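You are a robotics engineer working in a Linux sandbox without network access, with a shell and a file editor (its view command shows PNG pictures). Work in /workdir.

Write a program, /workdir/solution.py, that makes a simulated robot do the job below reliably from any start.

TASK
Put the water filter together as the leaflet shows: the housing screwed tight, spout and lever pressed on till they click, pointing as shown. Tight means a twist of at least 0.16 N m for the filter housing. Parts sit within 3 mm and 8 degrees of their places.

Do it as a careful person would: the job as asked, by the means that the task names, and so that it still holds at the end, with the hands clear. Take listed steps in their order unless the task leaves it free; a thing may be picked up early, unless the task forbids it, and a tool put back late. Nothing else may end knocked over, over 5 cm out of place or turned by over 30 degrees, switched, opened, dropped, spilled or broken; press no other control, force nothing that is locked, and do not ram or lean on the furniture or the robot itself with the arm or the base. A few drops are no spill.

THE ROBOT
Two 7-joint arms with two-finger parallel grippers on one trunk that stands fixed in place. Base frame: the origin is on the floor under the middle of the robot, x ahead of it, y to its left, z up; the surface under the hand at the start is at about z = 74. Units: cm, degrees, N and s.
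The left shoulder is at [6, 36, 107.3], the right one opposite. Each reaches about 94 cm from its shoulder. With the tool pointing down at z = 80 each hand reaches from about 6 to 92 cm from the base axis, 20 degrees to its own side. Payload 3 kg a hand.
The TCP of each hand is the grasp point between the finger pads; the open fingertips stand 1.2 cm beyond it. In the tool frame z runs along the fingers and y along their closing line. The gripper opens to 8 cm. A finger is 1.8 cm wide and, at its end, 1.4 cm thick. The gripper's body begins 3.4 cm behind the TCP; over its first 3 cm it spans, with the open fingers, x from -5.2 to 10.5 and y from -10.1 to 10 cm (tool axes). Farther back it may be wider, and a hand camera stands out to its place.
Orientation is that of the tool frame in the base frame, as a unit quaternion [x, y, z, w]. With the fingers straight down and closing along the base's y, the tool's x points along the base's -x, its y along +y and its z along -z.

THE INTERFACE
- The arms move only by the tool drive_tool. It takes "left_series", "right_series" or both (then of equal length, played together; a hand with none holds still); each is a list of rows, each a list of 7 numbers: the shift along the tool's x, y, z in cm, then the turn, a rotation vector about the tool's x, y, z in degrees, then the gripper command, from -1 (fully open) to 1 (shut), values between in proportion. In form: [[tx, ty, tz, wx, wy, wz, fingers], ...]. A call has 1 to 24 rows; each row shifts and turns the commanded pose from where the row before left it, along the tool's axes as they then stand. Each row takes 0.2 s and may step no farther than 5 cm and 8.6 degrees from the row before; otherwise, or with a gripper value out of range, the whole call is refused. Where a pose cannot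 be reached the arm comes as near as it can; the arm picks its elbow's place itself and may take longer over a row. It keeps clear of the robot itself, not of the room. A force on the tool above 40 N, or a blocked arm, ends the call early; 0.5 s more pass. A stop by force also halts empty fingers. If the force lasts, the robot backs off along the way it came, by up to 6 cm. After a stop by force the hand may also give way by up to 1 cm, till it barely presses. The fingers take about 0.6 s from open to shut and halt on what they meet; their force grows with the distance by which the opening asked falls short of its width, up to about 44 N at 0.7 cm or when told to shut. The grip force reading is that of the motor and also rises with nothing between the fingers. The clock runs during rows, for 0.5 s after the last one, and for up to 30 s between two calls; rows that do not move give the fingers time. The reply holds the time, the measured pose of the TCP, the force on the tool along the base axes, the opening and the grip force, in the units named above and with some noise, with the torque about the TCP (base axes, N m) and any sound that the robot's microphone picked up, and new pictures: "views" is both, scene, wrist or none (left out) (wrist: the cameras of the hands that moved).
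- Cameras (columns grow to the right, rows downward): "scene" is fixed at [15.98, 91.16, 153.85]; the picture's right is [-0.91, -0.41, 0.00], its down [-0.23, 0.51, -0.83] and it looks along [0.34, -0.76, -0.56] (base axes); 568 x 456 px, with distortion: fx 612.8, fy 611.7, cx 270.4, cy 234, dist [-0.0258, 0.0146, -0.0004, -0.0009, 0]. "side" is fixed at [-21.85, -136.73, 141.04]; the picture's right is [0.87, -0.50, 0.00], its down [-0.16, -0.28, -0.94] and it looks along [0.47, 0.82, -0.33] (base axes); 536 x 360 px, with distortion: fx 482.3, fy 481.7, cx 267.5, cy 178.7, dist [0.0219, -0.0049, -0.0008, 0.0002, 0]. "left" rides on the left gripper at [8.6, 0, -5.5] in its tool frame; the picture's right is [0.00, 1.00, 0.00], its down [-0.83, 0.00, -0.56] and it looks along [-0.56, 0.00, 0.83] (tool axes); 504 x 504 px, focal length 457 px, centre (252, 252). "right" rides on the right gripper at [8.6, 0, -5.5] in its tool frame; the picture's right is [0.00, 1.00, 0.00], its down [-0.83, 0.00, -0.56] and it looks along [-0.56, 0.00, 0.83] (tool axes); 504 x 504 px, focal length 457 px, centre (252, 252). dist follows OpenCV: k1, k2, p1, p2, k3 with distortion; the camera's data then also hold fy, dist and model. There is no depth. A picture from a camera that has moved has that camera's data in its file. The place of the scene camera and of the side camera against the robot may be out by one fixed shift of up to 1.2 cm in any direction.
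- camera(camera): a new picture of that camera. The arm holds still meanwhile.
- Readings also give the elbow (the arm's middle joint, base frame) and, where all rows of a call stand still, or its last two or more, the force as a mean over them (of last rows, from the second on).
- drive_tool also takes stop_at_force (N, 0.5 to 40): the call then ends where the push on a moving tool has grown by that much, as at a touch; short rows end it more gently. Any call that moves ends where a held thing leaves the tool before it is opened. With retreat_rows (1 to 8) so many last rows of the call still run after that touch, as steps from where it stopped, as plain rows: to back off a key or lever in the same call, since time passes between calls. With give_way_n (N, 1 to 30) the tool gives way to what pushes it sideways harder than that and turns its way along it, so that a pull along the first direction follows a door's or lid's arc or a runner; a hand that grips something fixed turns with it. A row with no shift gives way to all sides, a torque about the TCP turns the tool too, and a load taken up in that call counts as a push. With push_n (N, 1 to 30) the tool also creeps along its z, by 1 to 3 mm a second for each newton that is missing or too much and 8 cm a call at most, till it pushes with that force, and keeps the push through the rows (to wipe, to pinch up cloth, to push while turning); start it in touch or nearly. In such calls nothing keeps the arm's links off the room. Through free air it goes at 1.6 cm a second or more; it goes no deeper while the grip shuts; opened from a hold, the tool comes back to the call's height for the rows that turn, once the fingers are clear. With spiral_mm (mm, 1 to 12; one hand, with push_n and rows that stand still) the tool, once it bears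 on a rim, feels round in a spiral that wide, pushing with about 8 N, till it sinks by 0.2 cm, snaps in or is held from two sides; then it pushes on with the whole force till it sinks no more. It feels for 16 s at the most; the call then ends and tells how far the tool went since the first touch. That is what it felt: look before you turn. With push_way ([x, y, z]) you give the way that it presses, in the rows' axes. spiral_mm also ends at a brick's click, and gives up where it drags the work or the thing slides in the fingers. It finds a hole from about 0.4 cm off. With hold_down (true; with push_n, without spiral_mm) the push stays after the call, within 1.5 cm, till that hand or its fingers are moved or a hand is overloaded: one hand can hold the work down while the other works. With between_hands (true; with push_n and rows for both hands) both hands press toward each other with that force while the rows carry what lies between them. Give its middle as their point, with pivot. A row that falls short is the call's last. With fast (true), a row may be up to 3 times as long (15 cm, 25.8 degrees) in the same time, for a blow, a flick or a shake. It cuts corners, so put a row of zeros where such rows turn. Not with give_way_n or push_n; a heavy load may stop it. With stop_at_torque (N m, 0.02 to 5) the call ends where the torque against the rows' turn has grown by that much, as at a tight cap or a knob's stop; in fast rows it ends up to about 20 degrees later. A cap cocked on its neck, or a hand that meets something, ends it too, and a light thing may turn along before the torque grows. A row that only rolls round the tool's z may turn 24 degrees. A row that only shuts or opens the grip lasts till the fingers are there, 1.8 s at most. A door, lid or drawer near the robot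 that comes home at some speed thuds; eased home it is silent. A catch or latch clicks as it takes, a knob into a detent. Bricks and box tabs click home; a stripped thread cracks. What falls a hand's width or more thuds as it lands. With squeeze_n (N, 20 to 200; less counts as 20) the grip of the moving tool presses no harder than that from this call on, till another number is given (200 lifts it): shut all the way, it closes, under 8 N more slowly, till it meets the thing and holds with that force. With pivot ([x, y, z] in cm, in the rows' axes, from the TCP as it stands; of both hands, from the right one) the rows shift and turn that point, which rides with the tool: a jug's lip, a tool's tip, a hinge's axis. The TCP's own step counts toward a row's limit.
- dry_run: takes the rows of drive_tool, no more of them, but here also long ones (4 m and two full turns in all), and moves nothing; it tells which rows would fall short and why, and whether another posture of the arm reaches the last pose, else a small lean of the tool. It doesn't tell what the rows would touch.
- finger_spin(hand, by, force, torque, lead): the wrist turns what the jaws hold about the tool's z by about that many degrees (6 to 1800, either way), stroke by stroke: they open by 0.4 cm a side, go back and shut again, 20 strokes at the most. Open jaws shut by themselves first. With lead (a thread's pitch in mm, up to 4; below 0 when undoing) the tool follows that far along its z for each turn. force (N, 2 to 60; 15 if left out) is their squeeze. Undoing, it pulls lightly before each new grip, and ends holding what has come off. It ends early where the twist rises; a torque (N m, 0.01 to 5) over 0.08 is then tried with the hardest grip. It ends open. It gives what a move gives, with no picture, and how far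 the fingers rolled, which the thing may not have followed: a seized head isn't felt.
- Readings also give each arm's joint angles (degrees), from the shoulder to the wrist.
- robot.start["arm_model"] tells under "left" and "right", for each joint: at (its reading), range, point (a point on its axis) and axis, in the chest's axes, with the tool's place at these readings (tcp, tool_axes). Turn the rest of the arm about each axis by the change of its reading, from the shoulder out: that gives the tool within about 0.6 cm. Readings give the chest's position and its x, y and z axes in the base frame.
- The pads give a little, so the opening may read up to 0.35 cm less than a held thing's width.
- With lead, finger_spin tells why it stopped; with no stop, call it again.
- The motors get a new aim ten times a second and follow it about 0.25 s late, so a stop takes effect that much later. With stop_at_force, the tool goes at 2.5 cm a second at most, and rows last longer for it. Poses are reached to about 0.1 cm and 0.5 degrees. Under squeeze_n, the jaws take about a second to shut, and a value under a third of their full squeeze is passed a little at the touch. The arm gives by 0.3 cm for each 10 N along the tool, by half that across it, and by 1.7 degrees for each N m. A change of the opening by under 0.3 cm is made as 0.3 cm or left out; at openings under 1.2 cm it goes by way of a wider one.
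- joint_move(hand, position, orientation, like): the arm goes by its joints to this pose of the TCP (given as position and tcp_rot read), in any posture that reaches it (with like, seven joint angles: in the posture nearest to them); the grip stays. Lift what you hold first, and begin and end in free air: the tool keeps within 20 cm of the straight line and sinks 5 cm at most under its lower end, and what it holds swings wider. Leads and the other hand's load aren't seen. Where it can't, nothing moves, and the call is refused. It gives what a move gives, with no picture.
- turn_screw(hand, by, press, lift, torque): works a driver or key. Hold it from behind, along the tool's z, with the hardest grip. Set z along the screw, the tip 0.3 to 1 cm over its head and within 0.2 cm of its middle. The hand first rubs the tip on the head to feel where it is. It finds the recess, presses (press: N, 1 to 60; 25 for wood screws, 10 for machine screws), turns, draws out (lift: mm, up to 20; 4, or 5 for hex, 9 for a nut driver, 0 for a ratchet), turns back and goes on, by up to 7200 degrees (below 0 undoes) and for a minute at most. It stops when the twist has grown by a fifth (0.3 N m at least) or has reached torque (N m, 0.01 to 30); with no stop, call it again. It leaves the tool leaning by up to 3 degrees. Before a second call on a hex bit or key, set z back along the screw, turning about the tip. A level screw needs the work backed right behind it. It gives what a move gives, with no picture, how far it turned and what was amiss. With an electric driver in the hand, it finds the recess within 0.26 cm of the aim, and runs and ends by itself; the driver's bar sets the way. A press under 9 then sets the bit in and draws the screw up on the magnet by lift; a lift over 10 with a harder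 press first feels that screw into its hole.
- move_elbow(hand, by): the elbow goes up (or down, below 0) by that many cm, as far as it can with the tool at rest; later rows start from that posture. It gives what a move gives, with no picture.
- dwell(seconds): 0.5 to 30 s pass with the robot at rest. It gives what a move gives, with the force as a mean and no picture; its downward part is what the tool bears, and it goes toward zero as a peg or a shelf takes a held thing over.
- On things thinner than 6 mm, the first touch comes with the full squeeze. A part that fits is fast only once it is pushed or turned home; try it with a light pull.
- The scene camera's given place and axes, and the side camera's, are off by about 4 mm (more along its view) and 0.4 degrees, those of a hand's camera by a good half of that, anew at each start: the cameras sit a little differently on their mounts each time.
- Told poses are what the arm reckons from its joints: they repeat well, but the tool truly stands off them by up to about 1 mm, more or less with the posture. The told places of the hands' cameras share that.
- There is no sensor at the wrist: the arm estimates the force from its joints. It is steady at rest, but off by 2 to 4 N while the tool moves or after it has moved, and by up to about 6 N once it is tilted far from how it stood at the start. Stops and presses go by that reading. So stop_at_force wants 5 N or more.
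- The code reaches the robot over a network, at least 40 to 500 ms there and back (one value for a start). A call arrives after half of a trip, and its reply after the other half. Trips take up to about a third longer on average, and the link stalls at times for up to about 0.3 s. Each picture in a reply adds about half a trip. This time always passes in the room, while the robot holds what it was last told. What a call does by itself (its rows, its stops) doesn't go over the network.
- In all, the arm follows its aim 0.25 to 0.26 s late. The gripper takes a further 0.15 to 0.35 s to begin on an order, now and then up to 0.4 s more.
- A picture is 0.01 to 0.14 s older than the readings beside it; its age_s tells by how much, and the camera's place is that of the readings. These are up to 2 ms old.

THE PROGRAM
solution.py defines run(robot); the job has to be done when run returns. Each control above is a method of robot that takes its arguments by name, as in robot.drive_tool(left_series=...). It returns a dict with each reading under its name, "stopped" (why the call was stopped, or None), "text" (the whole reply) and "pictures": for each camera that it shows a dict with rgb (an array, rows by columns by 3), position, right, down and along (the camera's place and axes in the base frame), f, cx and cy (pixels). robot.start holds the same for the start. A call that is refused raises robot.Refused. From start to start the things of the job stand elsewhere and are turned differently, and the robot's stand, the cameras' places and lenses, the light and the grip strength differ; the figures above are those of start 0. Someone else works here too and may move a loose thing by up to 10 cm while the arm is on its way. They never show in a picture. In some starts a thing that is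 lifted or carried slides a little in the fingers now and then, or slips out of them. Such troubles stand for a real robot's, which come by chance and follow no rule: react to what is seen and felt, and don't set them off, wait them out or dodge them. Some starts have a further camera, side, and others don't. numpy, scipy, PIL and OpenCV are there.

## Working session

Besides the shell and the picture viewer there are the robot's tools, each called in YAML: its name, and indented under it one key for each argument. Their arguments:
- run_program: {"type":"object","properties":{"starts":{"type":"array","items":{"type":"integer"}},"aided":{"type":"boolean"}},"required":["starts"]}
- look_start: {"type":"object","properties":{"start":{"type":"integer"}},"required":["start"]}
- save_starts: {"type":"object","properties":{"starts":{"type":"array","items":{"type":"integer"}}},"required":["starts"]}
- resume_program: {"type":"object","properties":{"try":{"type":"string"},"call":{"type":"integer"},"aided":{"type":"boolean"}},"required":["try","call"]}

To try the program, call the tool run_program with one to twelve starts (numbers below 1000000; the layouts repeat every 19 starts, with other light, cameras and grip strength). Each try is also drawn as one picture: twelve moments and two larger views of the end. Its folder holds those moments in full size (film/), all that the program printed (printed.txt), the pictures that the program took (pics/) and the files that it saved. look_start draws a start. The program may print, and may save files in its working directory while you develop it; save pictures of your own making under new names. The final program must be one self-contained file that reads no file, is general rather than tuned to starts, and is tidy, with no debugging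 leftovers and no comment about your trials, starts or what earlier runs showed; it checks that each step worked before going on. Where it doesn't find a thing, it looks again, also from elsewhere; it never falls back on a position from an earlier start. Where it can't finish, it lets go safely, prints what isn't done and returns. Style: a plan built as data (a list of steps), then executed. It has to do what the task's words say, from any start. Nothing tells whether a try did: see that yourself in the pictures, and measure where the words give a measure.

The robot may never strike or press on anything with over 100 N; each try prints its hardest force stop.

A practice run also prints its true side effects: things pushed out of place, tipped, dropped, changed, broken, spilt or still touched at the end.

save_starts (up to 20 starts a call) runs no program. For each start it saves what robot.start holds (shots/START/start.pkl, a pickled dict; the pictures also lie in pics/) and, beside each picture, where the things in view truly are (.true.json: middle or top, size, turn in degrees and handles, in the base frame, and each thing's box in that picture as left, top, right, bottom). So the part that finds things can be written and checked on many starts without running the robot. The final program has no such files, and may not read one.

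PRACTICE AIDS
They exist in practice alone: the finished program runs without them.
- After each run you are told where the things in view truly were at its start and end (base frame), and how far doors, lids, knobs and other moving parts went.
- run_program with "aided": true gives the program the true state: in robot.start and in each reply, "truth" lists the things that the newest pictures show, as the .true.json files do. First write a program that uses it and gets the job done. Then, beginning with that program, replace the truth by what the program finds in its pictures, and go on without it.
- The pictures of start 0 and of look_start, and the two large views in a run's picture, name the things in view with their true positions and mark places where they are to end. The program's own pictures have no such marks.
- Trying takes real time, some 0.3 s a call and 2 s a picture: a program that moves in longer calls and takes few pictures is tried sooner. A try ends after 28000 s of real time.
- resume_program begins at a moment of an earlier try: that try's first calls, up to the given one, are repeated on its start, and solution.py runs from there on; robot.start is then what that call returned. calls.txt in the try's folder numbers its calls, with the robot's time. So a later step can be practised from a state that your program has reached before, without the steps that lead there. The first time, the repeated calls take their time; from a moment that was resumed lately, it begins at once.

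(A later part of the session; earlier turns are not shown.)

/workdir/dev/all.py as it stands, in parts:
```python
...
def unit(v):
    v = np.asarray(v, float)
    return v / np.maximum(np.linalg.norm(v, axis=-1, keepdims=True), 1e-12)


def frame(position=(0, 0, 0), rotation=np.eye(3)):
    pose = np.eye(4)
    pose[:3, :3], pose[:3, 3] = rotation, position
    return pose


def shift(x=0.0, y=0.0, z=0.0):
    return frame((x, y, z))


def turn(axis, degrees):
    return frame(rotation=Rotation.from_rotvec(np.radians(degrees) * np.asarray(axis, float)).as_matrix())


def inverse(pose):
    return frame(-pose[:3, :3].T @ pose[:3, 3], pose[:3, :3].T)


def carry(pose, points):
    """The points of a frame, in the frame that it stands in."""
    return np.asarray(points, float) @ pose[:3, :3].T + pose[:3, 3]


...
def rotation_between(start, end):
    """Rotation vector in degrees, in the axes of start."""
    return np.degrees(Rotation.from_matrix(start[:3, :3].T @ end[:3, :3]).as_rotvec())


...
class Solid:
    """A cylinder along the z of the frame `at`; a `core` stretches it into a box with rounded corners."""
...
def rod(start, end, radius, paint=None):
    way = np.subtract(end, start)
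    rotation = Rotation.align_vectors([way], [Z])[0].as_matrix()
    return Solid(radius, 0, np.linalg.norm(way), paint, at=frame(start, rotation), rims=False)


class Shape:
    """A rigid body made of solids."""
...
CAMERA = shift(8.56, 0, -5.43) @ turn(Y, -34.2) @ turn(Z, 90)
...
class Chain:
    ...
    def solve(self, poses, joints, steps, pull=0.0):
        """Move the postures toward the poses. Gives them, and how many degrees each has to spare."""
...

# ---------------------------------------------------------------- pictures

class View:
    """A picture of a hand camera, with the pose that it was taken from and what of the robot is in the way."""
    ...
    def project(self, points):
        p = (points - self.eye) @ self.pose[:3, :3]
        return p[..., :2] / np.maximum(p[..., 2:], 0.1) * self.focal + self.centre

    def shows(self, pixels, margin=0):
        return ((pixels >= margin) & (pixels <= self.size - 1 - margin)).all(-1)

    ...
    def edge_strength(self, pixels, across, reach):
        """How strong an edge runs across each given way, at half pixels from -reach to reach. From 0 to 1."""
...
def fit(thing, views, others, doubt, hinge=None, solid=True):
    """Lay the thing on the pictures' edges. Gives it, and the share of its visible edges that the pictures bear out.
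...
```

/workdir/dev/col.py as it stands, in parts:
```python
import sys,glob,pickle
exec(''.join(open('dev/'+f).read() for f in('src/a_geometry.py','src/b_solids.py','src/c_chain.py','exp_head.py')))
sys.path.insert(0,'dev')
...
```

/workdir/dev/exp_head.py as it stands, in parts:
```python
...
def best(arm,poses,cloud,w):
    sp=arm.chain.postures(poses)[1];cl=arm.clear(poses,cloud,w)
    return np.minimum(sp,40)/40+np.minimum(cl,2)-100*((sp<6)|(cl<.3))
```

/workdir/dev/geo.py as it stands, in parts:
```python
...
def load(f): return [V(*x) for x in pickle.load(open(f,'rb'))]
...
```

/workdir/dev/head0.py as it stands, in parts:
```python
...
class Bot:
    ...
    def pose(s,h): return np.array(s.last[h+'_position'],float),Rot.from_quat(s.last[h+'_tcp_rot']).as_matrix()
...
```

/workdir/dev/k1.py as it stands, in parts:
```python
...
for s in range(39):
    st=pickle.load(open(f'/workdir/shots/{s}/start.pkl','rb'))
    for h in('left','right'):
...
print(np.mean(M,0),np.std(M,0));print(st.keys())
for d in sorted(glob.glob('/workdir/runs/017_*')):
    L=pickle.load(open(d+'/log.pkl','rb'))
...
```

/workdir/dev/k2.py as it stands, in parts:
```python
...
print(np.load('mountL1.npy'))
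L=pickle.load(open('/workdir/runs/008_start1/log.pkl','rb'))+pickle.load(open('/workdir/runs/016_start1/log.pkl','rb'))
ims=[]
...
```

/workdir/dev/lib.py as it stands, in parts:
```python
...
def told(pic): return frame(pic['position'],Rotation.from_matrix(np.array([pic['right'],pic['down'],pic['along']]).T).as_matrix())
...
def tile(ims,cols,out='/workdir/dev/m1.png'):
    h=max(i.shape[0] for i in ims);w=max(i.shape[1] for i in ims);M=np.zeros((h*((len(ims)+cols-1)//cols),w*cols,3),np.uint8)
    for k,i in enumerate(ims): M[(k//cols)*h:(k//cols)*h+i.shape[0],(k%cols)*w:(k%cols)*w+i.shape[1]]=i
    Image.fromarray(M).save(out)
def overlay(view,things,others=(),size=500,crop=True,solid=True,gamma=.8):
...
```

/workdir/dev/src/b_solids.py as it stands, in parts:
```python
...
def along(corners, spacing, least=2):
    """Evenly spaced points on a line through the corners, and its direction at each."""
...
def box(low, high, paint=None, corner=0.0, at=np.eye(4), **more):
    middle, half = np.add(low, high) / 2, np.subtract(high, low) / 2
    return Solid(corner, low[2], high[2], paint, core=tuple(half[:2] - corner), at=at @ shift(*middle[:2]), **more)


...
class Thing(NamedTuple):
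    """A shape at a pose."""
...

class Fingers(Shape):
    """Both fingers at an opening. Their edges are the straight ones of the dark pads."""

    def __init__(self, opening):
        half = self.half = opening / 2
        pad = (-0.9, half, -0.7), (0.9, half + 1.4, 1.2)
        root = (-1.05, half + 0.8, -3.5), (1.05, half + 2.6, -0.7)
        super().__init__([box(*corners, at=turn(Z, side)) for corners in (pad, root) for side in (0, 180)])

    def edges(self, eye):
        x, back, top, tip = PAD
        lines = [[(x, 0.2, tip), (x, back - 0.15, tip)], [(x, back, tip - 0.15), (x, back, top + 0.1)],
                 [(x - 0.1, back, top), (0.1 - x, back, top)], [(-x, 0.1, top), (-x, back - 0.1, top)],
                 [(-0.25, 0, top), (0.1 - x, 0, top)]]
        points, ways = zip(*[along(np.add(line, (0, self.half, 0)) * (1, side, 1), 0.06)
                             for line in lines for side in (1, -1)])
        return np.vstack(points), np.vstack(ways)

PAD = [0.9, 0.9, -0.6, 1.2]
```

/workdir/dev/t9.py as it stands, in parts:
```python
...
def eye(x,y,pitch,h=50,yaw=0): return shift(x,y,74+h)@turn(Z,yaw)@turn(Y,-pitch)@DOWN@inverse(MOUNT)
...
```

View /workdir/dev/m1.png

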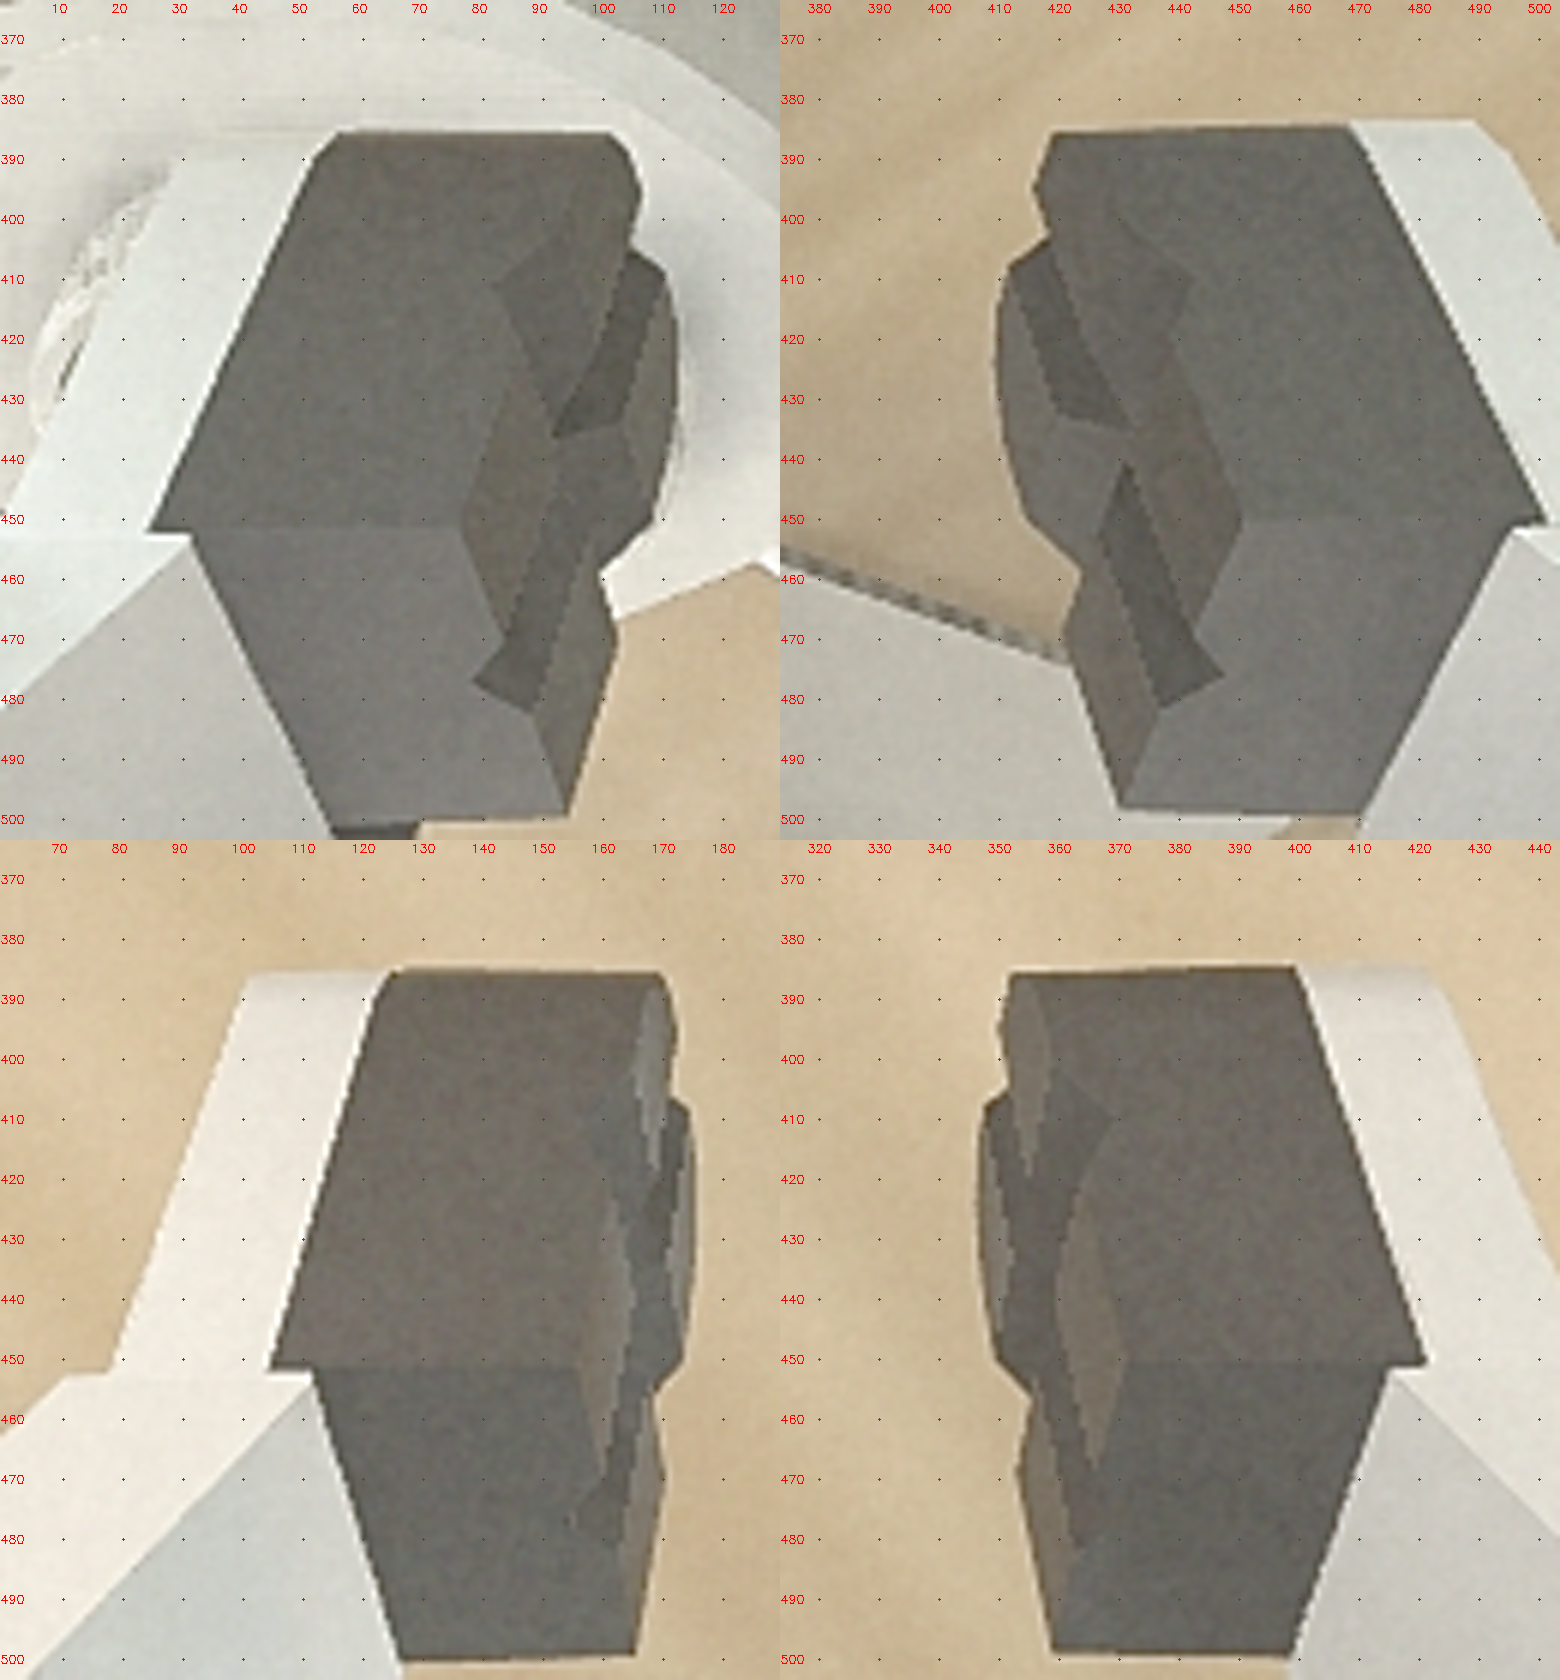

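```bash
cd /workdir/dev; cat > k3.py <<'E'
exec(open('/workdir/dev/lib.py').read())
from scipy.optimize import least_squares
m=np.load('mountL1.npy');C=CAMERA@frame(m[:3])@turn(m[3:],1)
def pr(P): q=carry(inverse(C),P);return q[:2]/q[2]*457.3+251.5
D={'A':[(52,390),(122,390),(468.5,384),(399.5,384.5)],'B':[(24.5,452),(104.5,451.5),(501.3,451),(421.3,451)],'C':[(31,452.5),(111.5,452.5),(495.5,451.5),(415,451.5)],
'D':[(54,500.5),(126,500.3),(471,499.5),(399,499)],'E':[(94,499.5),(165.3,499),(430,498),(358.7,498.5)],'F':[(101,385.5),(169.5,385.7),(419,385.5),(352,385.7)],'G':[(102.5,470),(170.3,470),(421,470),(353,470)]}
for k,p in D.items():
    out=[]
    for s,q in((-1,p[:2]),(1,p[2:])):
        out.append(least_squares(lambda x:np.concatenate([pr([x[0],s*(x[1]+w/2),x[2]])-u for w,u in zip((6.96,3.99),q)]),[0,0,0]).x)
    print(k,*out)
E
python k3.py
```

```text
A [0.752 0.959 1.045] [0.713 0.984 1.195]
B [ 0.797  0.943 -0.396] [ 0.782  0.948 -0.399]
C [ 0.833  0.797 -0.434] [ 0.824  0.812 -0.435]
D [-0.905  0.808 -0.421] [-0.911  0.833 -0.418]
E [-0.982  0.015 -0.361] [-0.984  0.023 -0.358]
F [ 0.653 -0.011  1.236] [0.455 0.025 1.374]
G [-0.953 -0.003  0.256] [-0.943  0.008  0.232]
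```

```bash
cd /workdir/dev; python - <<'E'
s=open('src/b_solids.py').read()
a=s.index('class Fingers')
s=s[:a]+'''class Fingers(Shape):
    """Both fingers at an opening. Their edges are the straight ones of the dark pads."""

    PAD_EDGES = np.array([[(0.70, 0.15, 1.2), (0.73, 0.8, 1.2)], [(0.75, 0.97, 1.0), (0.79, 0.945, -0.3)],
                          [(0.75, 0.8, -0.43), (-0.8, 0.82, -0.42)], [(-0.95, 0.1, -0.38), (-0.91, 0.7, -0.41)],
                          [(-0.98, 0.02, -0.3), (-0.95, 0.0, 0.2)]])

    def __init__(self, opening):
        half = self.half = opening / 2
        pad = (-0.9, half, -0.5), (0.9, half + 1.45, 1.2)
        root = (-1.05, half + 0.8, -3.5), (1.05, half + 2.6, -0.5)
        super().__init__([box(*corners, at=turn(Z, side)) for corners in (pad, root) for side in (0, 180)])

    def edges(self, eye):
        points, ways = zip(*[along((line + self.half * Y) * (1, side, 1), 1.0, 12)
                             for line in self.PAD_EDGES for side in (1, -1)])
        return np.vstack(points), np.vstack(ways)
'''
open('src/b_solids.py','w').write(s)
E
cat > k4.py <<'E'
exec(open('/workdir/dev/lib.py').read())
from scipy.optimize import least_squares
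from scipy.sparse import lil_matrix
sets=[]
for s in range(39):
    st=pickle.load(open(f'/workdir/shots/{s}/start.pkl','rb'))
    for h in('left','right'): sets.append([(st['pictures'][h],8.0)])
for d in sorted(glob.glob('/workdir/runs/017_*'))[1:]:
    L=pickle.load(open(d+'/log.pkl','rb'))
    for hh in('left','right'): sets.append([(pic,8.0) for n,h,st,pic in L if h==hh])
L=sum([pickle.load(open(f'/workdir/runs/{r}_start1/log.pkl','rb')) for r in('008','009','015','016')],[])
for hh in('left','right'): sets.append([(pic,st[h+'_width']) for n,h,st,pic in L if h==hh and n.endswith(('pre','done'))])
sets=[[(View(p,CAMERA,[]),w) for p,w in S] for S in sets]
for it in range(3):
    obs=[];X0=[];sup=[]
    for S in sets:
        f,s=fit(Thing(Fingers(S[0][1]),np.eye(4)),[v for v,w in S if w==S[0][1]],[],np.array([.15,.15,.15,.15,.15,.15]),CAMERA,solid=False);sup.append(s)
        o=[]
        for v,w in S:
            P,T=Fingers(w).edges(0);P=carry(f.pose,P);px=v.project(P);ac=unit(v.project(P+.01*T)-px)[:,::-1]*(1,-1);st=v.edge_strength(px,ac,3)
            k=np.clip(st.argmax(1),1,11);r=np.arange(len(k));a,b,c=st[r,k-1],st[r,k],st[r,k+1];d=(k-6+np.clip((a-c)/np.minimum(2*(a+c-2*b),-1e-9),-1,1))/2
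            ok=v.shows(px,4)&(b>.7)&(abs(d)<2.4)&(s>.5);o.append((w,px+d[:,None]*ac,ac,ok))
        obs.append(o);M=inverse(CAMERA)@f.pose@CAMERA;X0.append(np.r_[M[:3,3],rotation_between(np.eye(4),M)])
    print('support',np.percentile(sup,[0,5,25,50]))
    E0=Fingers.PAD_EDGES.copy();u=(np.arange(12)+.5)/12
    def pts(E,w): return np.vstack([(l[0]+u[:,None]*(l[1]-l[0])+w/2*Y)*(1,s,1) for l in E for s in(1,-1)])
    def one(E,m,o):
        R=Rotation.from_rotvec(np.radians(m[3:])).as_matrix();r=[]
        for w,q,ac,ok in o:
            p=carry(inverse(CAMERA),pts(E,w))@R.T+m[:3];r.append(((p[:,:2]/p[:,2:]*457.3+251.5-q)*ac).sum(1)[ok]/np.sqrt(len(o))*.7)
        return np.r_[np.concatenate(r),m/np.array([.14,.14,.14,.15,.15,.15])]
    def res(x): E=x[:30].reshape(5,2,3);return np.concatenate([one(E,x[30+6*i:36+6*i],o) for i,o in enumerate(obs)]+[(E-E0).ravel()/.05])
    x=np.r_[E0.ravel(),np.concatenate(X0)];n=[len(one(E0,X0[i],o)) for i,o in enumerate(obs)];S_=lil_matrix((sum(n)+30,len(x)));S_[:,:30]=1;c=0
    for i,k in enumerate(n): S_[c:c+k,30+6*i:36+6*i]=1;c+=k
    from scipy.optimize._numdiff import approx_derivative
    for j in range(4):
        r=res(x);J=approx_derivative(res,x,method='2-point',abs_step=1e-5,sparsity=S_).toarray();x=x-np.linalg.solve(J.T@J,J.T@r)
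    Fingers.PAD_EDGES=x[:30].reshape(5,2,3);m=x[30:].reshape(-1,6)
    print(np.std(r),m.mean(0),m.std(0),np.percentile(np.linalg.norm(m[:,:3],axis=1),[50,90,100]));print(m[-2:],m[2:4])
print(Fingers.PAD_EDGES.round(3).tolist())
E
python k4.py
```

```text
support [0.264 0.388 0.768 0.817]
0.25327184303443706 [-0.002  0.009 -0.016 -0.003 -0.007 -0.017] [0.121 0.126 0.194 0.03  0.045 0.11 ] [0.253 0.37  0.614]
[[ 0.205  0.088 -0.001 -0.011  0.038 -0.1  ]
 [ 0.004 -0.16  -0.201  0.006 -0.067 -0.149]] [[ 0.209  0.084 -0.006 -0.002  0.002 -0.134]
 [-0.012 -0.158 -0.203  0.023 -0.034 -0.171]]
support [0.275 0.471 0.848 0.879]
0.24192702565124488 [-0.003  0.    -0.011 -0.001 -0.008 -0.017] [0.128 0.126 0.213 0.031 0.044 0.116] [0.257 0.39  0.636]
[[ 0.205  0.08   0.016 -0.007  0.037 -0.097]
 [ 0.003 -0.169 -0.186  0.01  -0.064 -0.142]] [[ 0.206  0.082  0.018 -0.001  0.003 -0.16 ]
 [-0.011 -0.163 -0.179  0.024 -0.035 -0.169]]
support [0.303 0.47  0.847 0.877]
0.2407776061726999 [-0.001 -0.001 -0.006 -0.    -0.008 -0.019] [0.125 0.127 0.216 0.031 0.044 0.112] [0.258 0.391 0.639]
[[ 0.205  0.076  0.015 -0.007  0.038 -0.096]
 [ 0.003 -0.174 -0.19   0.014 -0.064 -0.142]] [[ 0.205  0.08   0.022 -0.     0.002 -0.164]
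 [-0.012 -0.165 -0.174  0.024 -0.034 -0.167]]
[[[0.672, 0.186, 1.148], [0.685, 0.836, 1.154]], [[0.806, 0.936, 0.999], [0.835, 0.928, -0.301]], [[0.754, 0.793, -0.503], [-0.796, 0.785, -0.514]], [[-0.937, 0.104, -0.445], [-0.928, 0.708, -0.466]], [[-0.917, 0.004, -0.309], [-0.893, -0.008, 0.189]]]
```

```bash
cd /workdir/dev; python - <<'E'
import re
s=open('src/b_solids.py').read()
a=s.index('    PAD_EDGES');b=s.index('    def __init__(self, opening)')
s=s[:a]+'''    PAD_EDGES = np.array([[(0.672, 0.186, 1.148), (0.685, 0.836, 1.154)],
                          [(0.806, 0.936, 0.999), (0.835, 0.928, -0.301)],
                          [(0.754, 0.793, -0.503), (-0.796, 0.785, -0.514)],
                          [(-0.937, 0.104, -0.445), (-0.928, 0.708, -0.466)],
                          [(-0.917, 0.004, -0.309), (-0.893, -0.008, 0.189)]])

'''+s[b:]
open('src/b_solids.py','w').write(s)
E
cat > k5.py <<'E'
exec(open('/workdir/dev/lib.py').read())
def one(p,w):
    f,s=fit(Thing(Fingers(w),np.eye(4)),[View(p,CAMERA,[])],[],np.array([.17,.17,.3,.03,.03,.15]),CAMERA,solid=False);return np.r_[f.pose[:3,3],s]
for d in sorted(glob.glob('/workdir/runs/017_*')):
    L=pickle.load(open(d+'/log.pkl','rb'))
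    for hh in('left','right'):
        r=np.array([one(pic,st[h+'_width']) for n,h,st,pic in L if h==hh]);print(d[-2:],hh[0],r.mean(0)[:3],np.ptp(r,axis=0)[:3],r[:,3])
L=sum([pickle.load(open(f'/workdir/runs/{r}_start1/log.pkl','rb')) for r in('008','009','015','016')],[])
for hh in('left','right'): print(np.array([np.r_[one(pic,st[h+'_width']),st[h+'_width']] for n,h,st,pic in L if h==hh and n.endswith(('pre','done'))]))
print(np.sort([one(pickle.load(open(f'/workdir/shots/{s}/start.pkl','rb'))['pictures'][h],8.)[3] for s in range(39) for h in('left','right')])[:12])
E
python k5.py
```

```text
38 l [-0.219  0.034  0.123] [0.002 0.003 0.002] [0.889 0.896 0.905]
38 r [-0.033 -0.137  0.014] [0.002 0.002 0.003] [0.873 0.894 0.888]
39 l [-0.264 -0.044  0.256] [0.003 0.002 0.001] [0.904 0.871 0.875]
39 r [-0.224 -0.064 -0.133] [0.004 0.003 0.002] [0.886 0.864 0.86 ]
40 l [0.233 0.145 0.069] [0.002 0.003 0.003] [0.872 0.848 0.9  ]
40 r [0.057 0.123 0.   ] [0.005 0.005 0.004] [0.814 0.867 0.856]
41 l [-0.297  0.081 -0.027] [0.004 0.003 0.003] [0.878 0.846 0.866]
41 r [ 0.074 -0.093 -0.016] [0.007 0.005 0.003] [0.906 0.86  0.819]
42 l [-0.182  0.092 -0.077] [0.004 0.001 0.005] [0.882 0.887 0.906]
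42 r [-0.16   0.018 -0.241] [0.31  0.477 0.237] [0.869 0.435 0.53 ]
43 l [ 0.085  0.101 -0.15 ] [0.008 0.003 0.005] [0.849 0.762 0.837]
43 r [-0.058 -0.038 -0.018] [0.    0.001 0.004] [0.904 0.897 0.886]
44 l [ 0.124 -0.041 -0.171] [0.004 0.001 0.001] [0.872 0.779 0.896]
44 r [-0.193  0.324  0.157] [0.004 0.004 0.001] [0.862 0.898 0.893]
45 l [-0.153 -0.013 -0.209] [0.003 0.002 0.003] [0.917 0.917 0.903]
45 r [ 0.065 -0.148 -0.188] [0.006 0.006 0.005] [0.876 0.883 0.904]
46 l [ 0.344 -0.262 -0.255] [0.012 0.006 0.01 ] [0.866 0.838 0.823]
46 r [-0.119 -0.016 -0.044] [0.009 0.005 0.002] [0.862 0.871 0.813]
47 l [ 0.138 -0.267 -0.161] [0.487 0.195 0.398] [0.904 0.873 0.363]
47 r [0.019 0.352 0.072] [0.003 0.007 0.001] [0.858 0.869 0.823]
48 l [ 0.052 -0.115 -0.296] [0.005 0.001 0.005] [0.872 0.823 0.895]
48 r [ 0.001 -0.048  0.497] [0.003 0.002 0.002] [0.877 0.893 0.871]
49 l [-0.01  -0.066 -0.053] [0.005 0.002 0.001] [0.918 0.904 0.844]
49 r [-0.013 -0.062 -0.06 ] [0.001 0.003 0.001] [0.861 0.908 0.88 ]
[[-0.062  0.22  -0.041  0.852  4.59 ]
 [-0.084  0.218 -0.026  0.902  4.65 ]
 [-0.078  0.218 -0.024  0.648  5.45 ]
 [-0.064  0.22  -0.04   0.884  5.35 ]
 [-0.078  0.217 -0.03   0.906  6.96 ]
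 [-0.077  0.22  -0.031  0.908  7.   ]
 [-0.064  0.217 -0.037  0.905  3.99 ]
 [-0.076  0.217 -0.029  0.918  3.99 ]]
[[ 0.267  0.003 -0.068  0.894  3.76 ]
 [ 0.219  0.003 -0.038  0.832  3.8  ]
 [ 0.261 -0.001 -0.061  0.914  5.97 ]
 [ 0.258  0.002 -0.062  0.898  3.   ]
 [ 0.255  0.002 -0.057  0.902  3.   ]
 [ 0.254  0.002 -0.057  0.912  3.   ]]
[0.257 0.27  0.347 0.369 0.532 0.783 0.792 0.817 0.822 0.825 0.828 0.829]
```

```bash
cd /workdir/dev; cat > k5.py <<'E'
exec(open('/workdir/dev/lib.py').read())
P=[(s,h,pickle.load(open(f'/workdir/shots/{s}/start.pkl','rb'))['pictures'][h]) for s in range(39) for h in('left','right')]
for r in('42','47'): P+=[(r,h,pic) for n,h,st,pic in pickle.load(open(f'/workdir/runs/017_start{r}/log.pkl','rb'))]
ims=[]
for s_,h,p in P:
    v=View(p,CAMERA,[]);f,s=fit(Thing(Fingers(8.),np.eye(4)),[v],[],np.array([.17,.17,.3,.03,.03,.15]),CAMERA,solid=False)
    if s<.7:
        print(s_,h,s,carry(inverse(CAMERA),f.pose[:3,3])-carry(inverse(CAMERA),np.zeros(3)));im=overlay(v,[f],size=1512,crop=False,solid=False,gamma=.6);ims+=[np.hstack([im[:450,:290],im[:450,-290:]])]
tile(ims,3)
E
python k5.py
```

```text
0 right 0.34658263812807943 [ 0.228 -0.234 -0.308]
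22 right 0.25650757952827014 [ 0.134 -0.055 -0.157]
24 left 0.532337271986563 [ 0.094  0.234 -0.147]
27 right 0.36905689323224655 [0.304 0.372 0.462]
29 right 0.26962305935441966 [-0.415  0.243  0.338]
42 right 0.43525294845095097 [ 0.288  0.235 -0.116]
42 right 0.5298962441620589 [-0.189  0.346  0.079]
47 left 0.36274974408296323 [-0.138  0.093  0.188]
```

View /workdir/dev/m1.png

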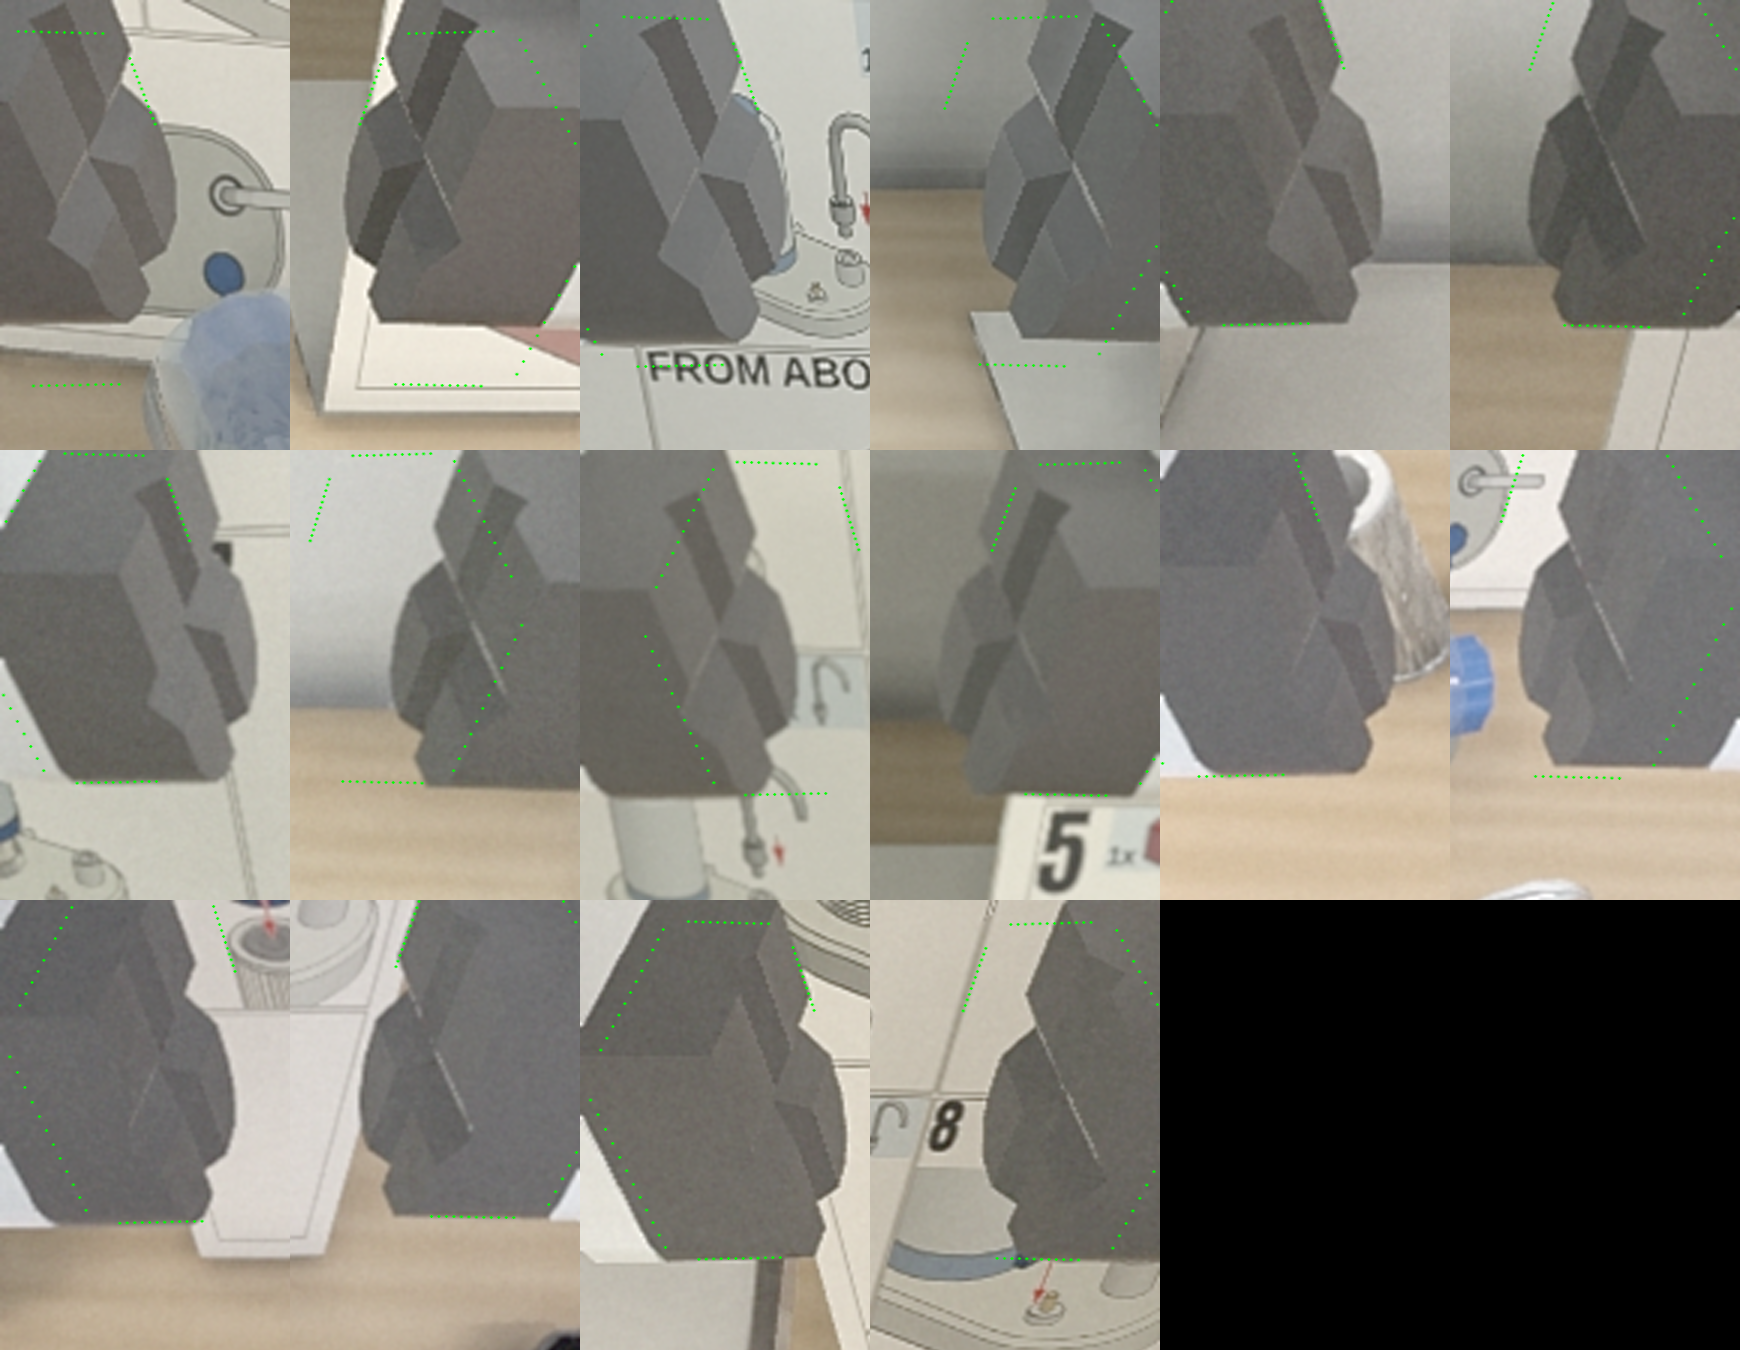

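```bash
cd /workdir/dev; cat > src/d_parts.py <<'E'


# ---------------------------------------------------------------- the parts, each standing as it does in the filter

TABLE = 74.0
POST, SOCKET, STEM = shift(-3.3, 0), shift(5.2, 1.8), shift(4.5, -2.6)
ARCH = [(2.7 - 2.7 * np.cos(a), 0, 8.6 + 2.7 * np.sin(a)) for a in np.radians(np.arange(0, 181, 15))] + [(5.4, 0, 7.3)]

BASE = Shape([
    box((-8.4, -5.3, 0), (8.4, 5.3, 2.6), "pale", corner=4.9, bevel=(0, 0.4)),
    Solid(3.0, 2.6, 3.8, "pale", bore=2.735, at=POST),
    Solid(0.6, 2.6, 5.8, "pale", bevel=(0, 0.12), at=POST),
    Solid(1.05, 2.6, 4.63, "pale", bore=0.58, at=SOCKET),
    Solid(0.745, 2.6, 3.14, "pale", at=STEM),
    Solid(0.29, 3.14, 3.96, "pale", at=STEM),
    rod((-3.3, 5.3, 1.2), (-3.3, 7.1, 1.2), 0.3, "pale")])
SEAL = Shape([Solid(1.3, 0, 1.2, "red", bore=0.63, bevel=(0.08, 0.08))])
CARTRIDGE = Shape([Solid(1.7, 0, 7.3, "dark", bore=0.65)])
SLEEVE = Shape([Solid(2.5, 0, 8.4, "pale", bore=1.78)])
STOPPER = Shape([Solid(0.55, 0, 1.0, "blue"), Solid(2.4, 1.0, 1.35, "blue"), Solid(0.9, 1.35, 2.6, "blue")])
HOUSING = Shape([Solid(3.6, 0, 1.4, "blue", bore=3.1), Solid(3.5, 1.4, 11.0, "glass", bevel=(0, 0.4)), Solid(1.9, 11.0, 13.0, "blue")])
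SPOUT = Shape([Solid(0.5, 0, 1.6, "chrome"), Solid(0.95, 1.6, 3.1, "chrome"), rod((0, 0, 3.1), ARCH[0], 0.45, "chrome")]
              + [rod(a, b, 0.45, "chrome") for a, b in zip(ARCH, ARCH[1:])])
LEVER = Shape([Solid(1.25, 0, 1.8, "blue"), box((-0.3, -3.35, 0.7), (0.3, -1.0, 1.8), "blue")])
STAND = Shape([box((-7, -3, 0), (7, 3, 1.1), "wood")]
              + [Solid(1.3, 1.1, 2.7, "wood", bore=0.6, at=shift(x)) for x in (2.0, -4.3)])
E
cat >> lib.py <<'E'
NAMES={'rubber seal':SEAL,'carbon cartridge':CARTRIDGE,'pleated sleeve':SLEEVE,'cartridge stopper':STOPPER,'filter housing':HOUSING,'filter spout':SPOUT,'filter lever':LEVER,'water filter base':BASE,'spout stand':STAND}
CEN={'rubber seal':(0,0,.6),'carbon cartridge':(0,0,3.65),'pleated sleeve':(0,0,4.2),'cartridge stopper':(0,0,1.3),'filter housing':(0,0,6.5),'filter spout':(2.45,0,5.87),'filter lever':(0,-1.05,.9),'water filter base':(0,.9,2.9),'spout stand':(0,0,1.35)}
def trues(truth): return {t['name']:Thing(NAMES[t['name']],frame(t['centre'])@turn(Z,t['yaw'])@turn(Y,t['tilt'])@frame(-np.array(CEN[t['name']]))) for t in truth if t['name'] in NAMES}
def loadviews(*files):
    L=sum([pickle.load(open(f if '/' in f else f'/workdir/runs/{f}/log.pkl','rb')) for f in files],[]);best={'left':(0,CAMERA),'right':(0,CAMERA)};out=[]
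    for n,h,st,pic in L:
        if best[h][0]<.88:
            f,s=fit(Thing(Fingers(st[h+'_width']),np.eye(4)),[View(pic,CAMERA,[])],[],np.array([.17,.17,.3,.03,.03,.15]),CAMERA,solid=False)
            if s>max(.75,best[h][0]): best[h]=(s,inverse(f.pose)@CAMERA)
    for n,h,st,pic in L:
        tool=told(pic)@inverse(CAMERA);v=View(pic,tool@best[h][1],[Thing(Fingers(st[h+'_width']),tool)]);v.name,v.h,v.st,v.tool=n,h,st,tool;v.T=trues(st.get('truth') or []);out.append(v)
    return out
E
cat > k6.py <<'E'
exec(open('/workdir/dev/lib.py').read())
vs=loadviews('008_start1','009_start1','015_start1','016_start1');N={v.name:v for v in vs}
ims=[]
for vn,n in [('rubber seal_pre','rubber seal'),('rubber seal_hover','rubber seal'),('carbon cartridge_pre','carbon cartridge'),('pleated sleeve_pre','pleated sleeve'),('cartridge stopper_pre','cartridge stopper'),('cartridge stopper_hover','cartridge stopper'),('lever_pre','filter lever'),('lever_hover','filter lever'),('rubber seal_hover','water filter base')]:
    v=N[vn];t=v.T[n];oth=[x for k,x in v.T.items() if k!=n];t0=time.time()
    f,s=fit(t,[v],oth,np.array([.2,.2,.1,.5,.5,2]));print(vn,n,round(s,2),f.middle-t.middle,rotation_between(t.pose,f.pose),time.time()-t0)
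    ims.append(overlay(v,[f],oth,size=600,gamma=.6))
tile(ims,3)
E
python k6.py
```

```text
rubber seal_pre rubber seal 0.7 [-0.055  0.064 -0.12 ] [-0.038  0.084 -0.049] 0.020017385482788086
rubber seal_hover rubber seal 0.39 [-0.165  0.221 -0.016] [-0.012  0.035 -0.082] 0.02802586555480957
carbon cartridge_pre carbon cartridge 0.85 [-0.089 -0.013 -0.158] [ 0.424 -0.174 -0.021] 0.023478984832763672
pleated sleeve_pre pleated sleeve 0.66 [ 0.03   0.022 -0.056] [ 0.009 -0.181  0.051] 0.037770748138427734
cartridge stopper_pre cartridge stopper 0.7 [-0.009  0.038 -0.105] [ 0.027 -0.044  0.095] 0.03895711898803711
cartridge stopper_hover cartridge stopper 0.61 [-0.112 -0.012 -0.175] [-0.114 -0.167  0.014] 0.04642772674560547
lever_pre filter lever 0.61 [-0.014 -0.015 -0.205] [-0.238 -0.13  -0.125] 0.025809049606323242
lever_hover filter lever 0.56 [-0.084  0.102 -0.271] [ 0.197 -0.263  0.452] 0.024047374725341797
rubber seal_hover water filter base 0.53 [-0.041 -0.041 -0.045] [ 0.013  0.076 -0.083] 0.08737540245056152
```

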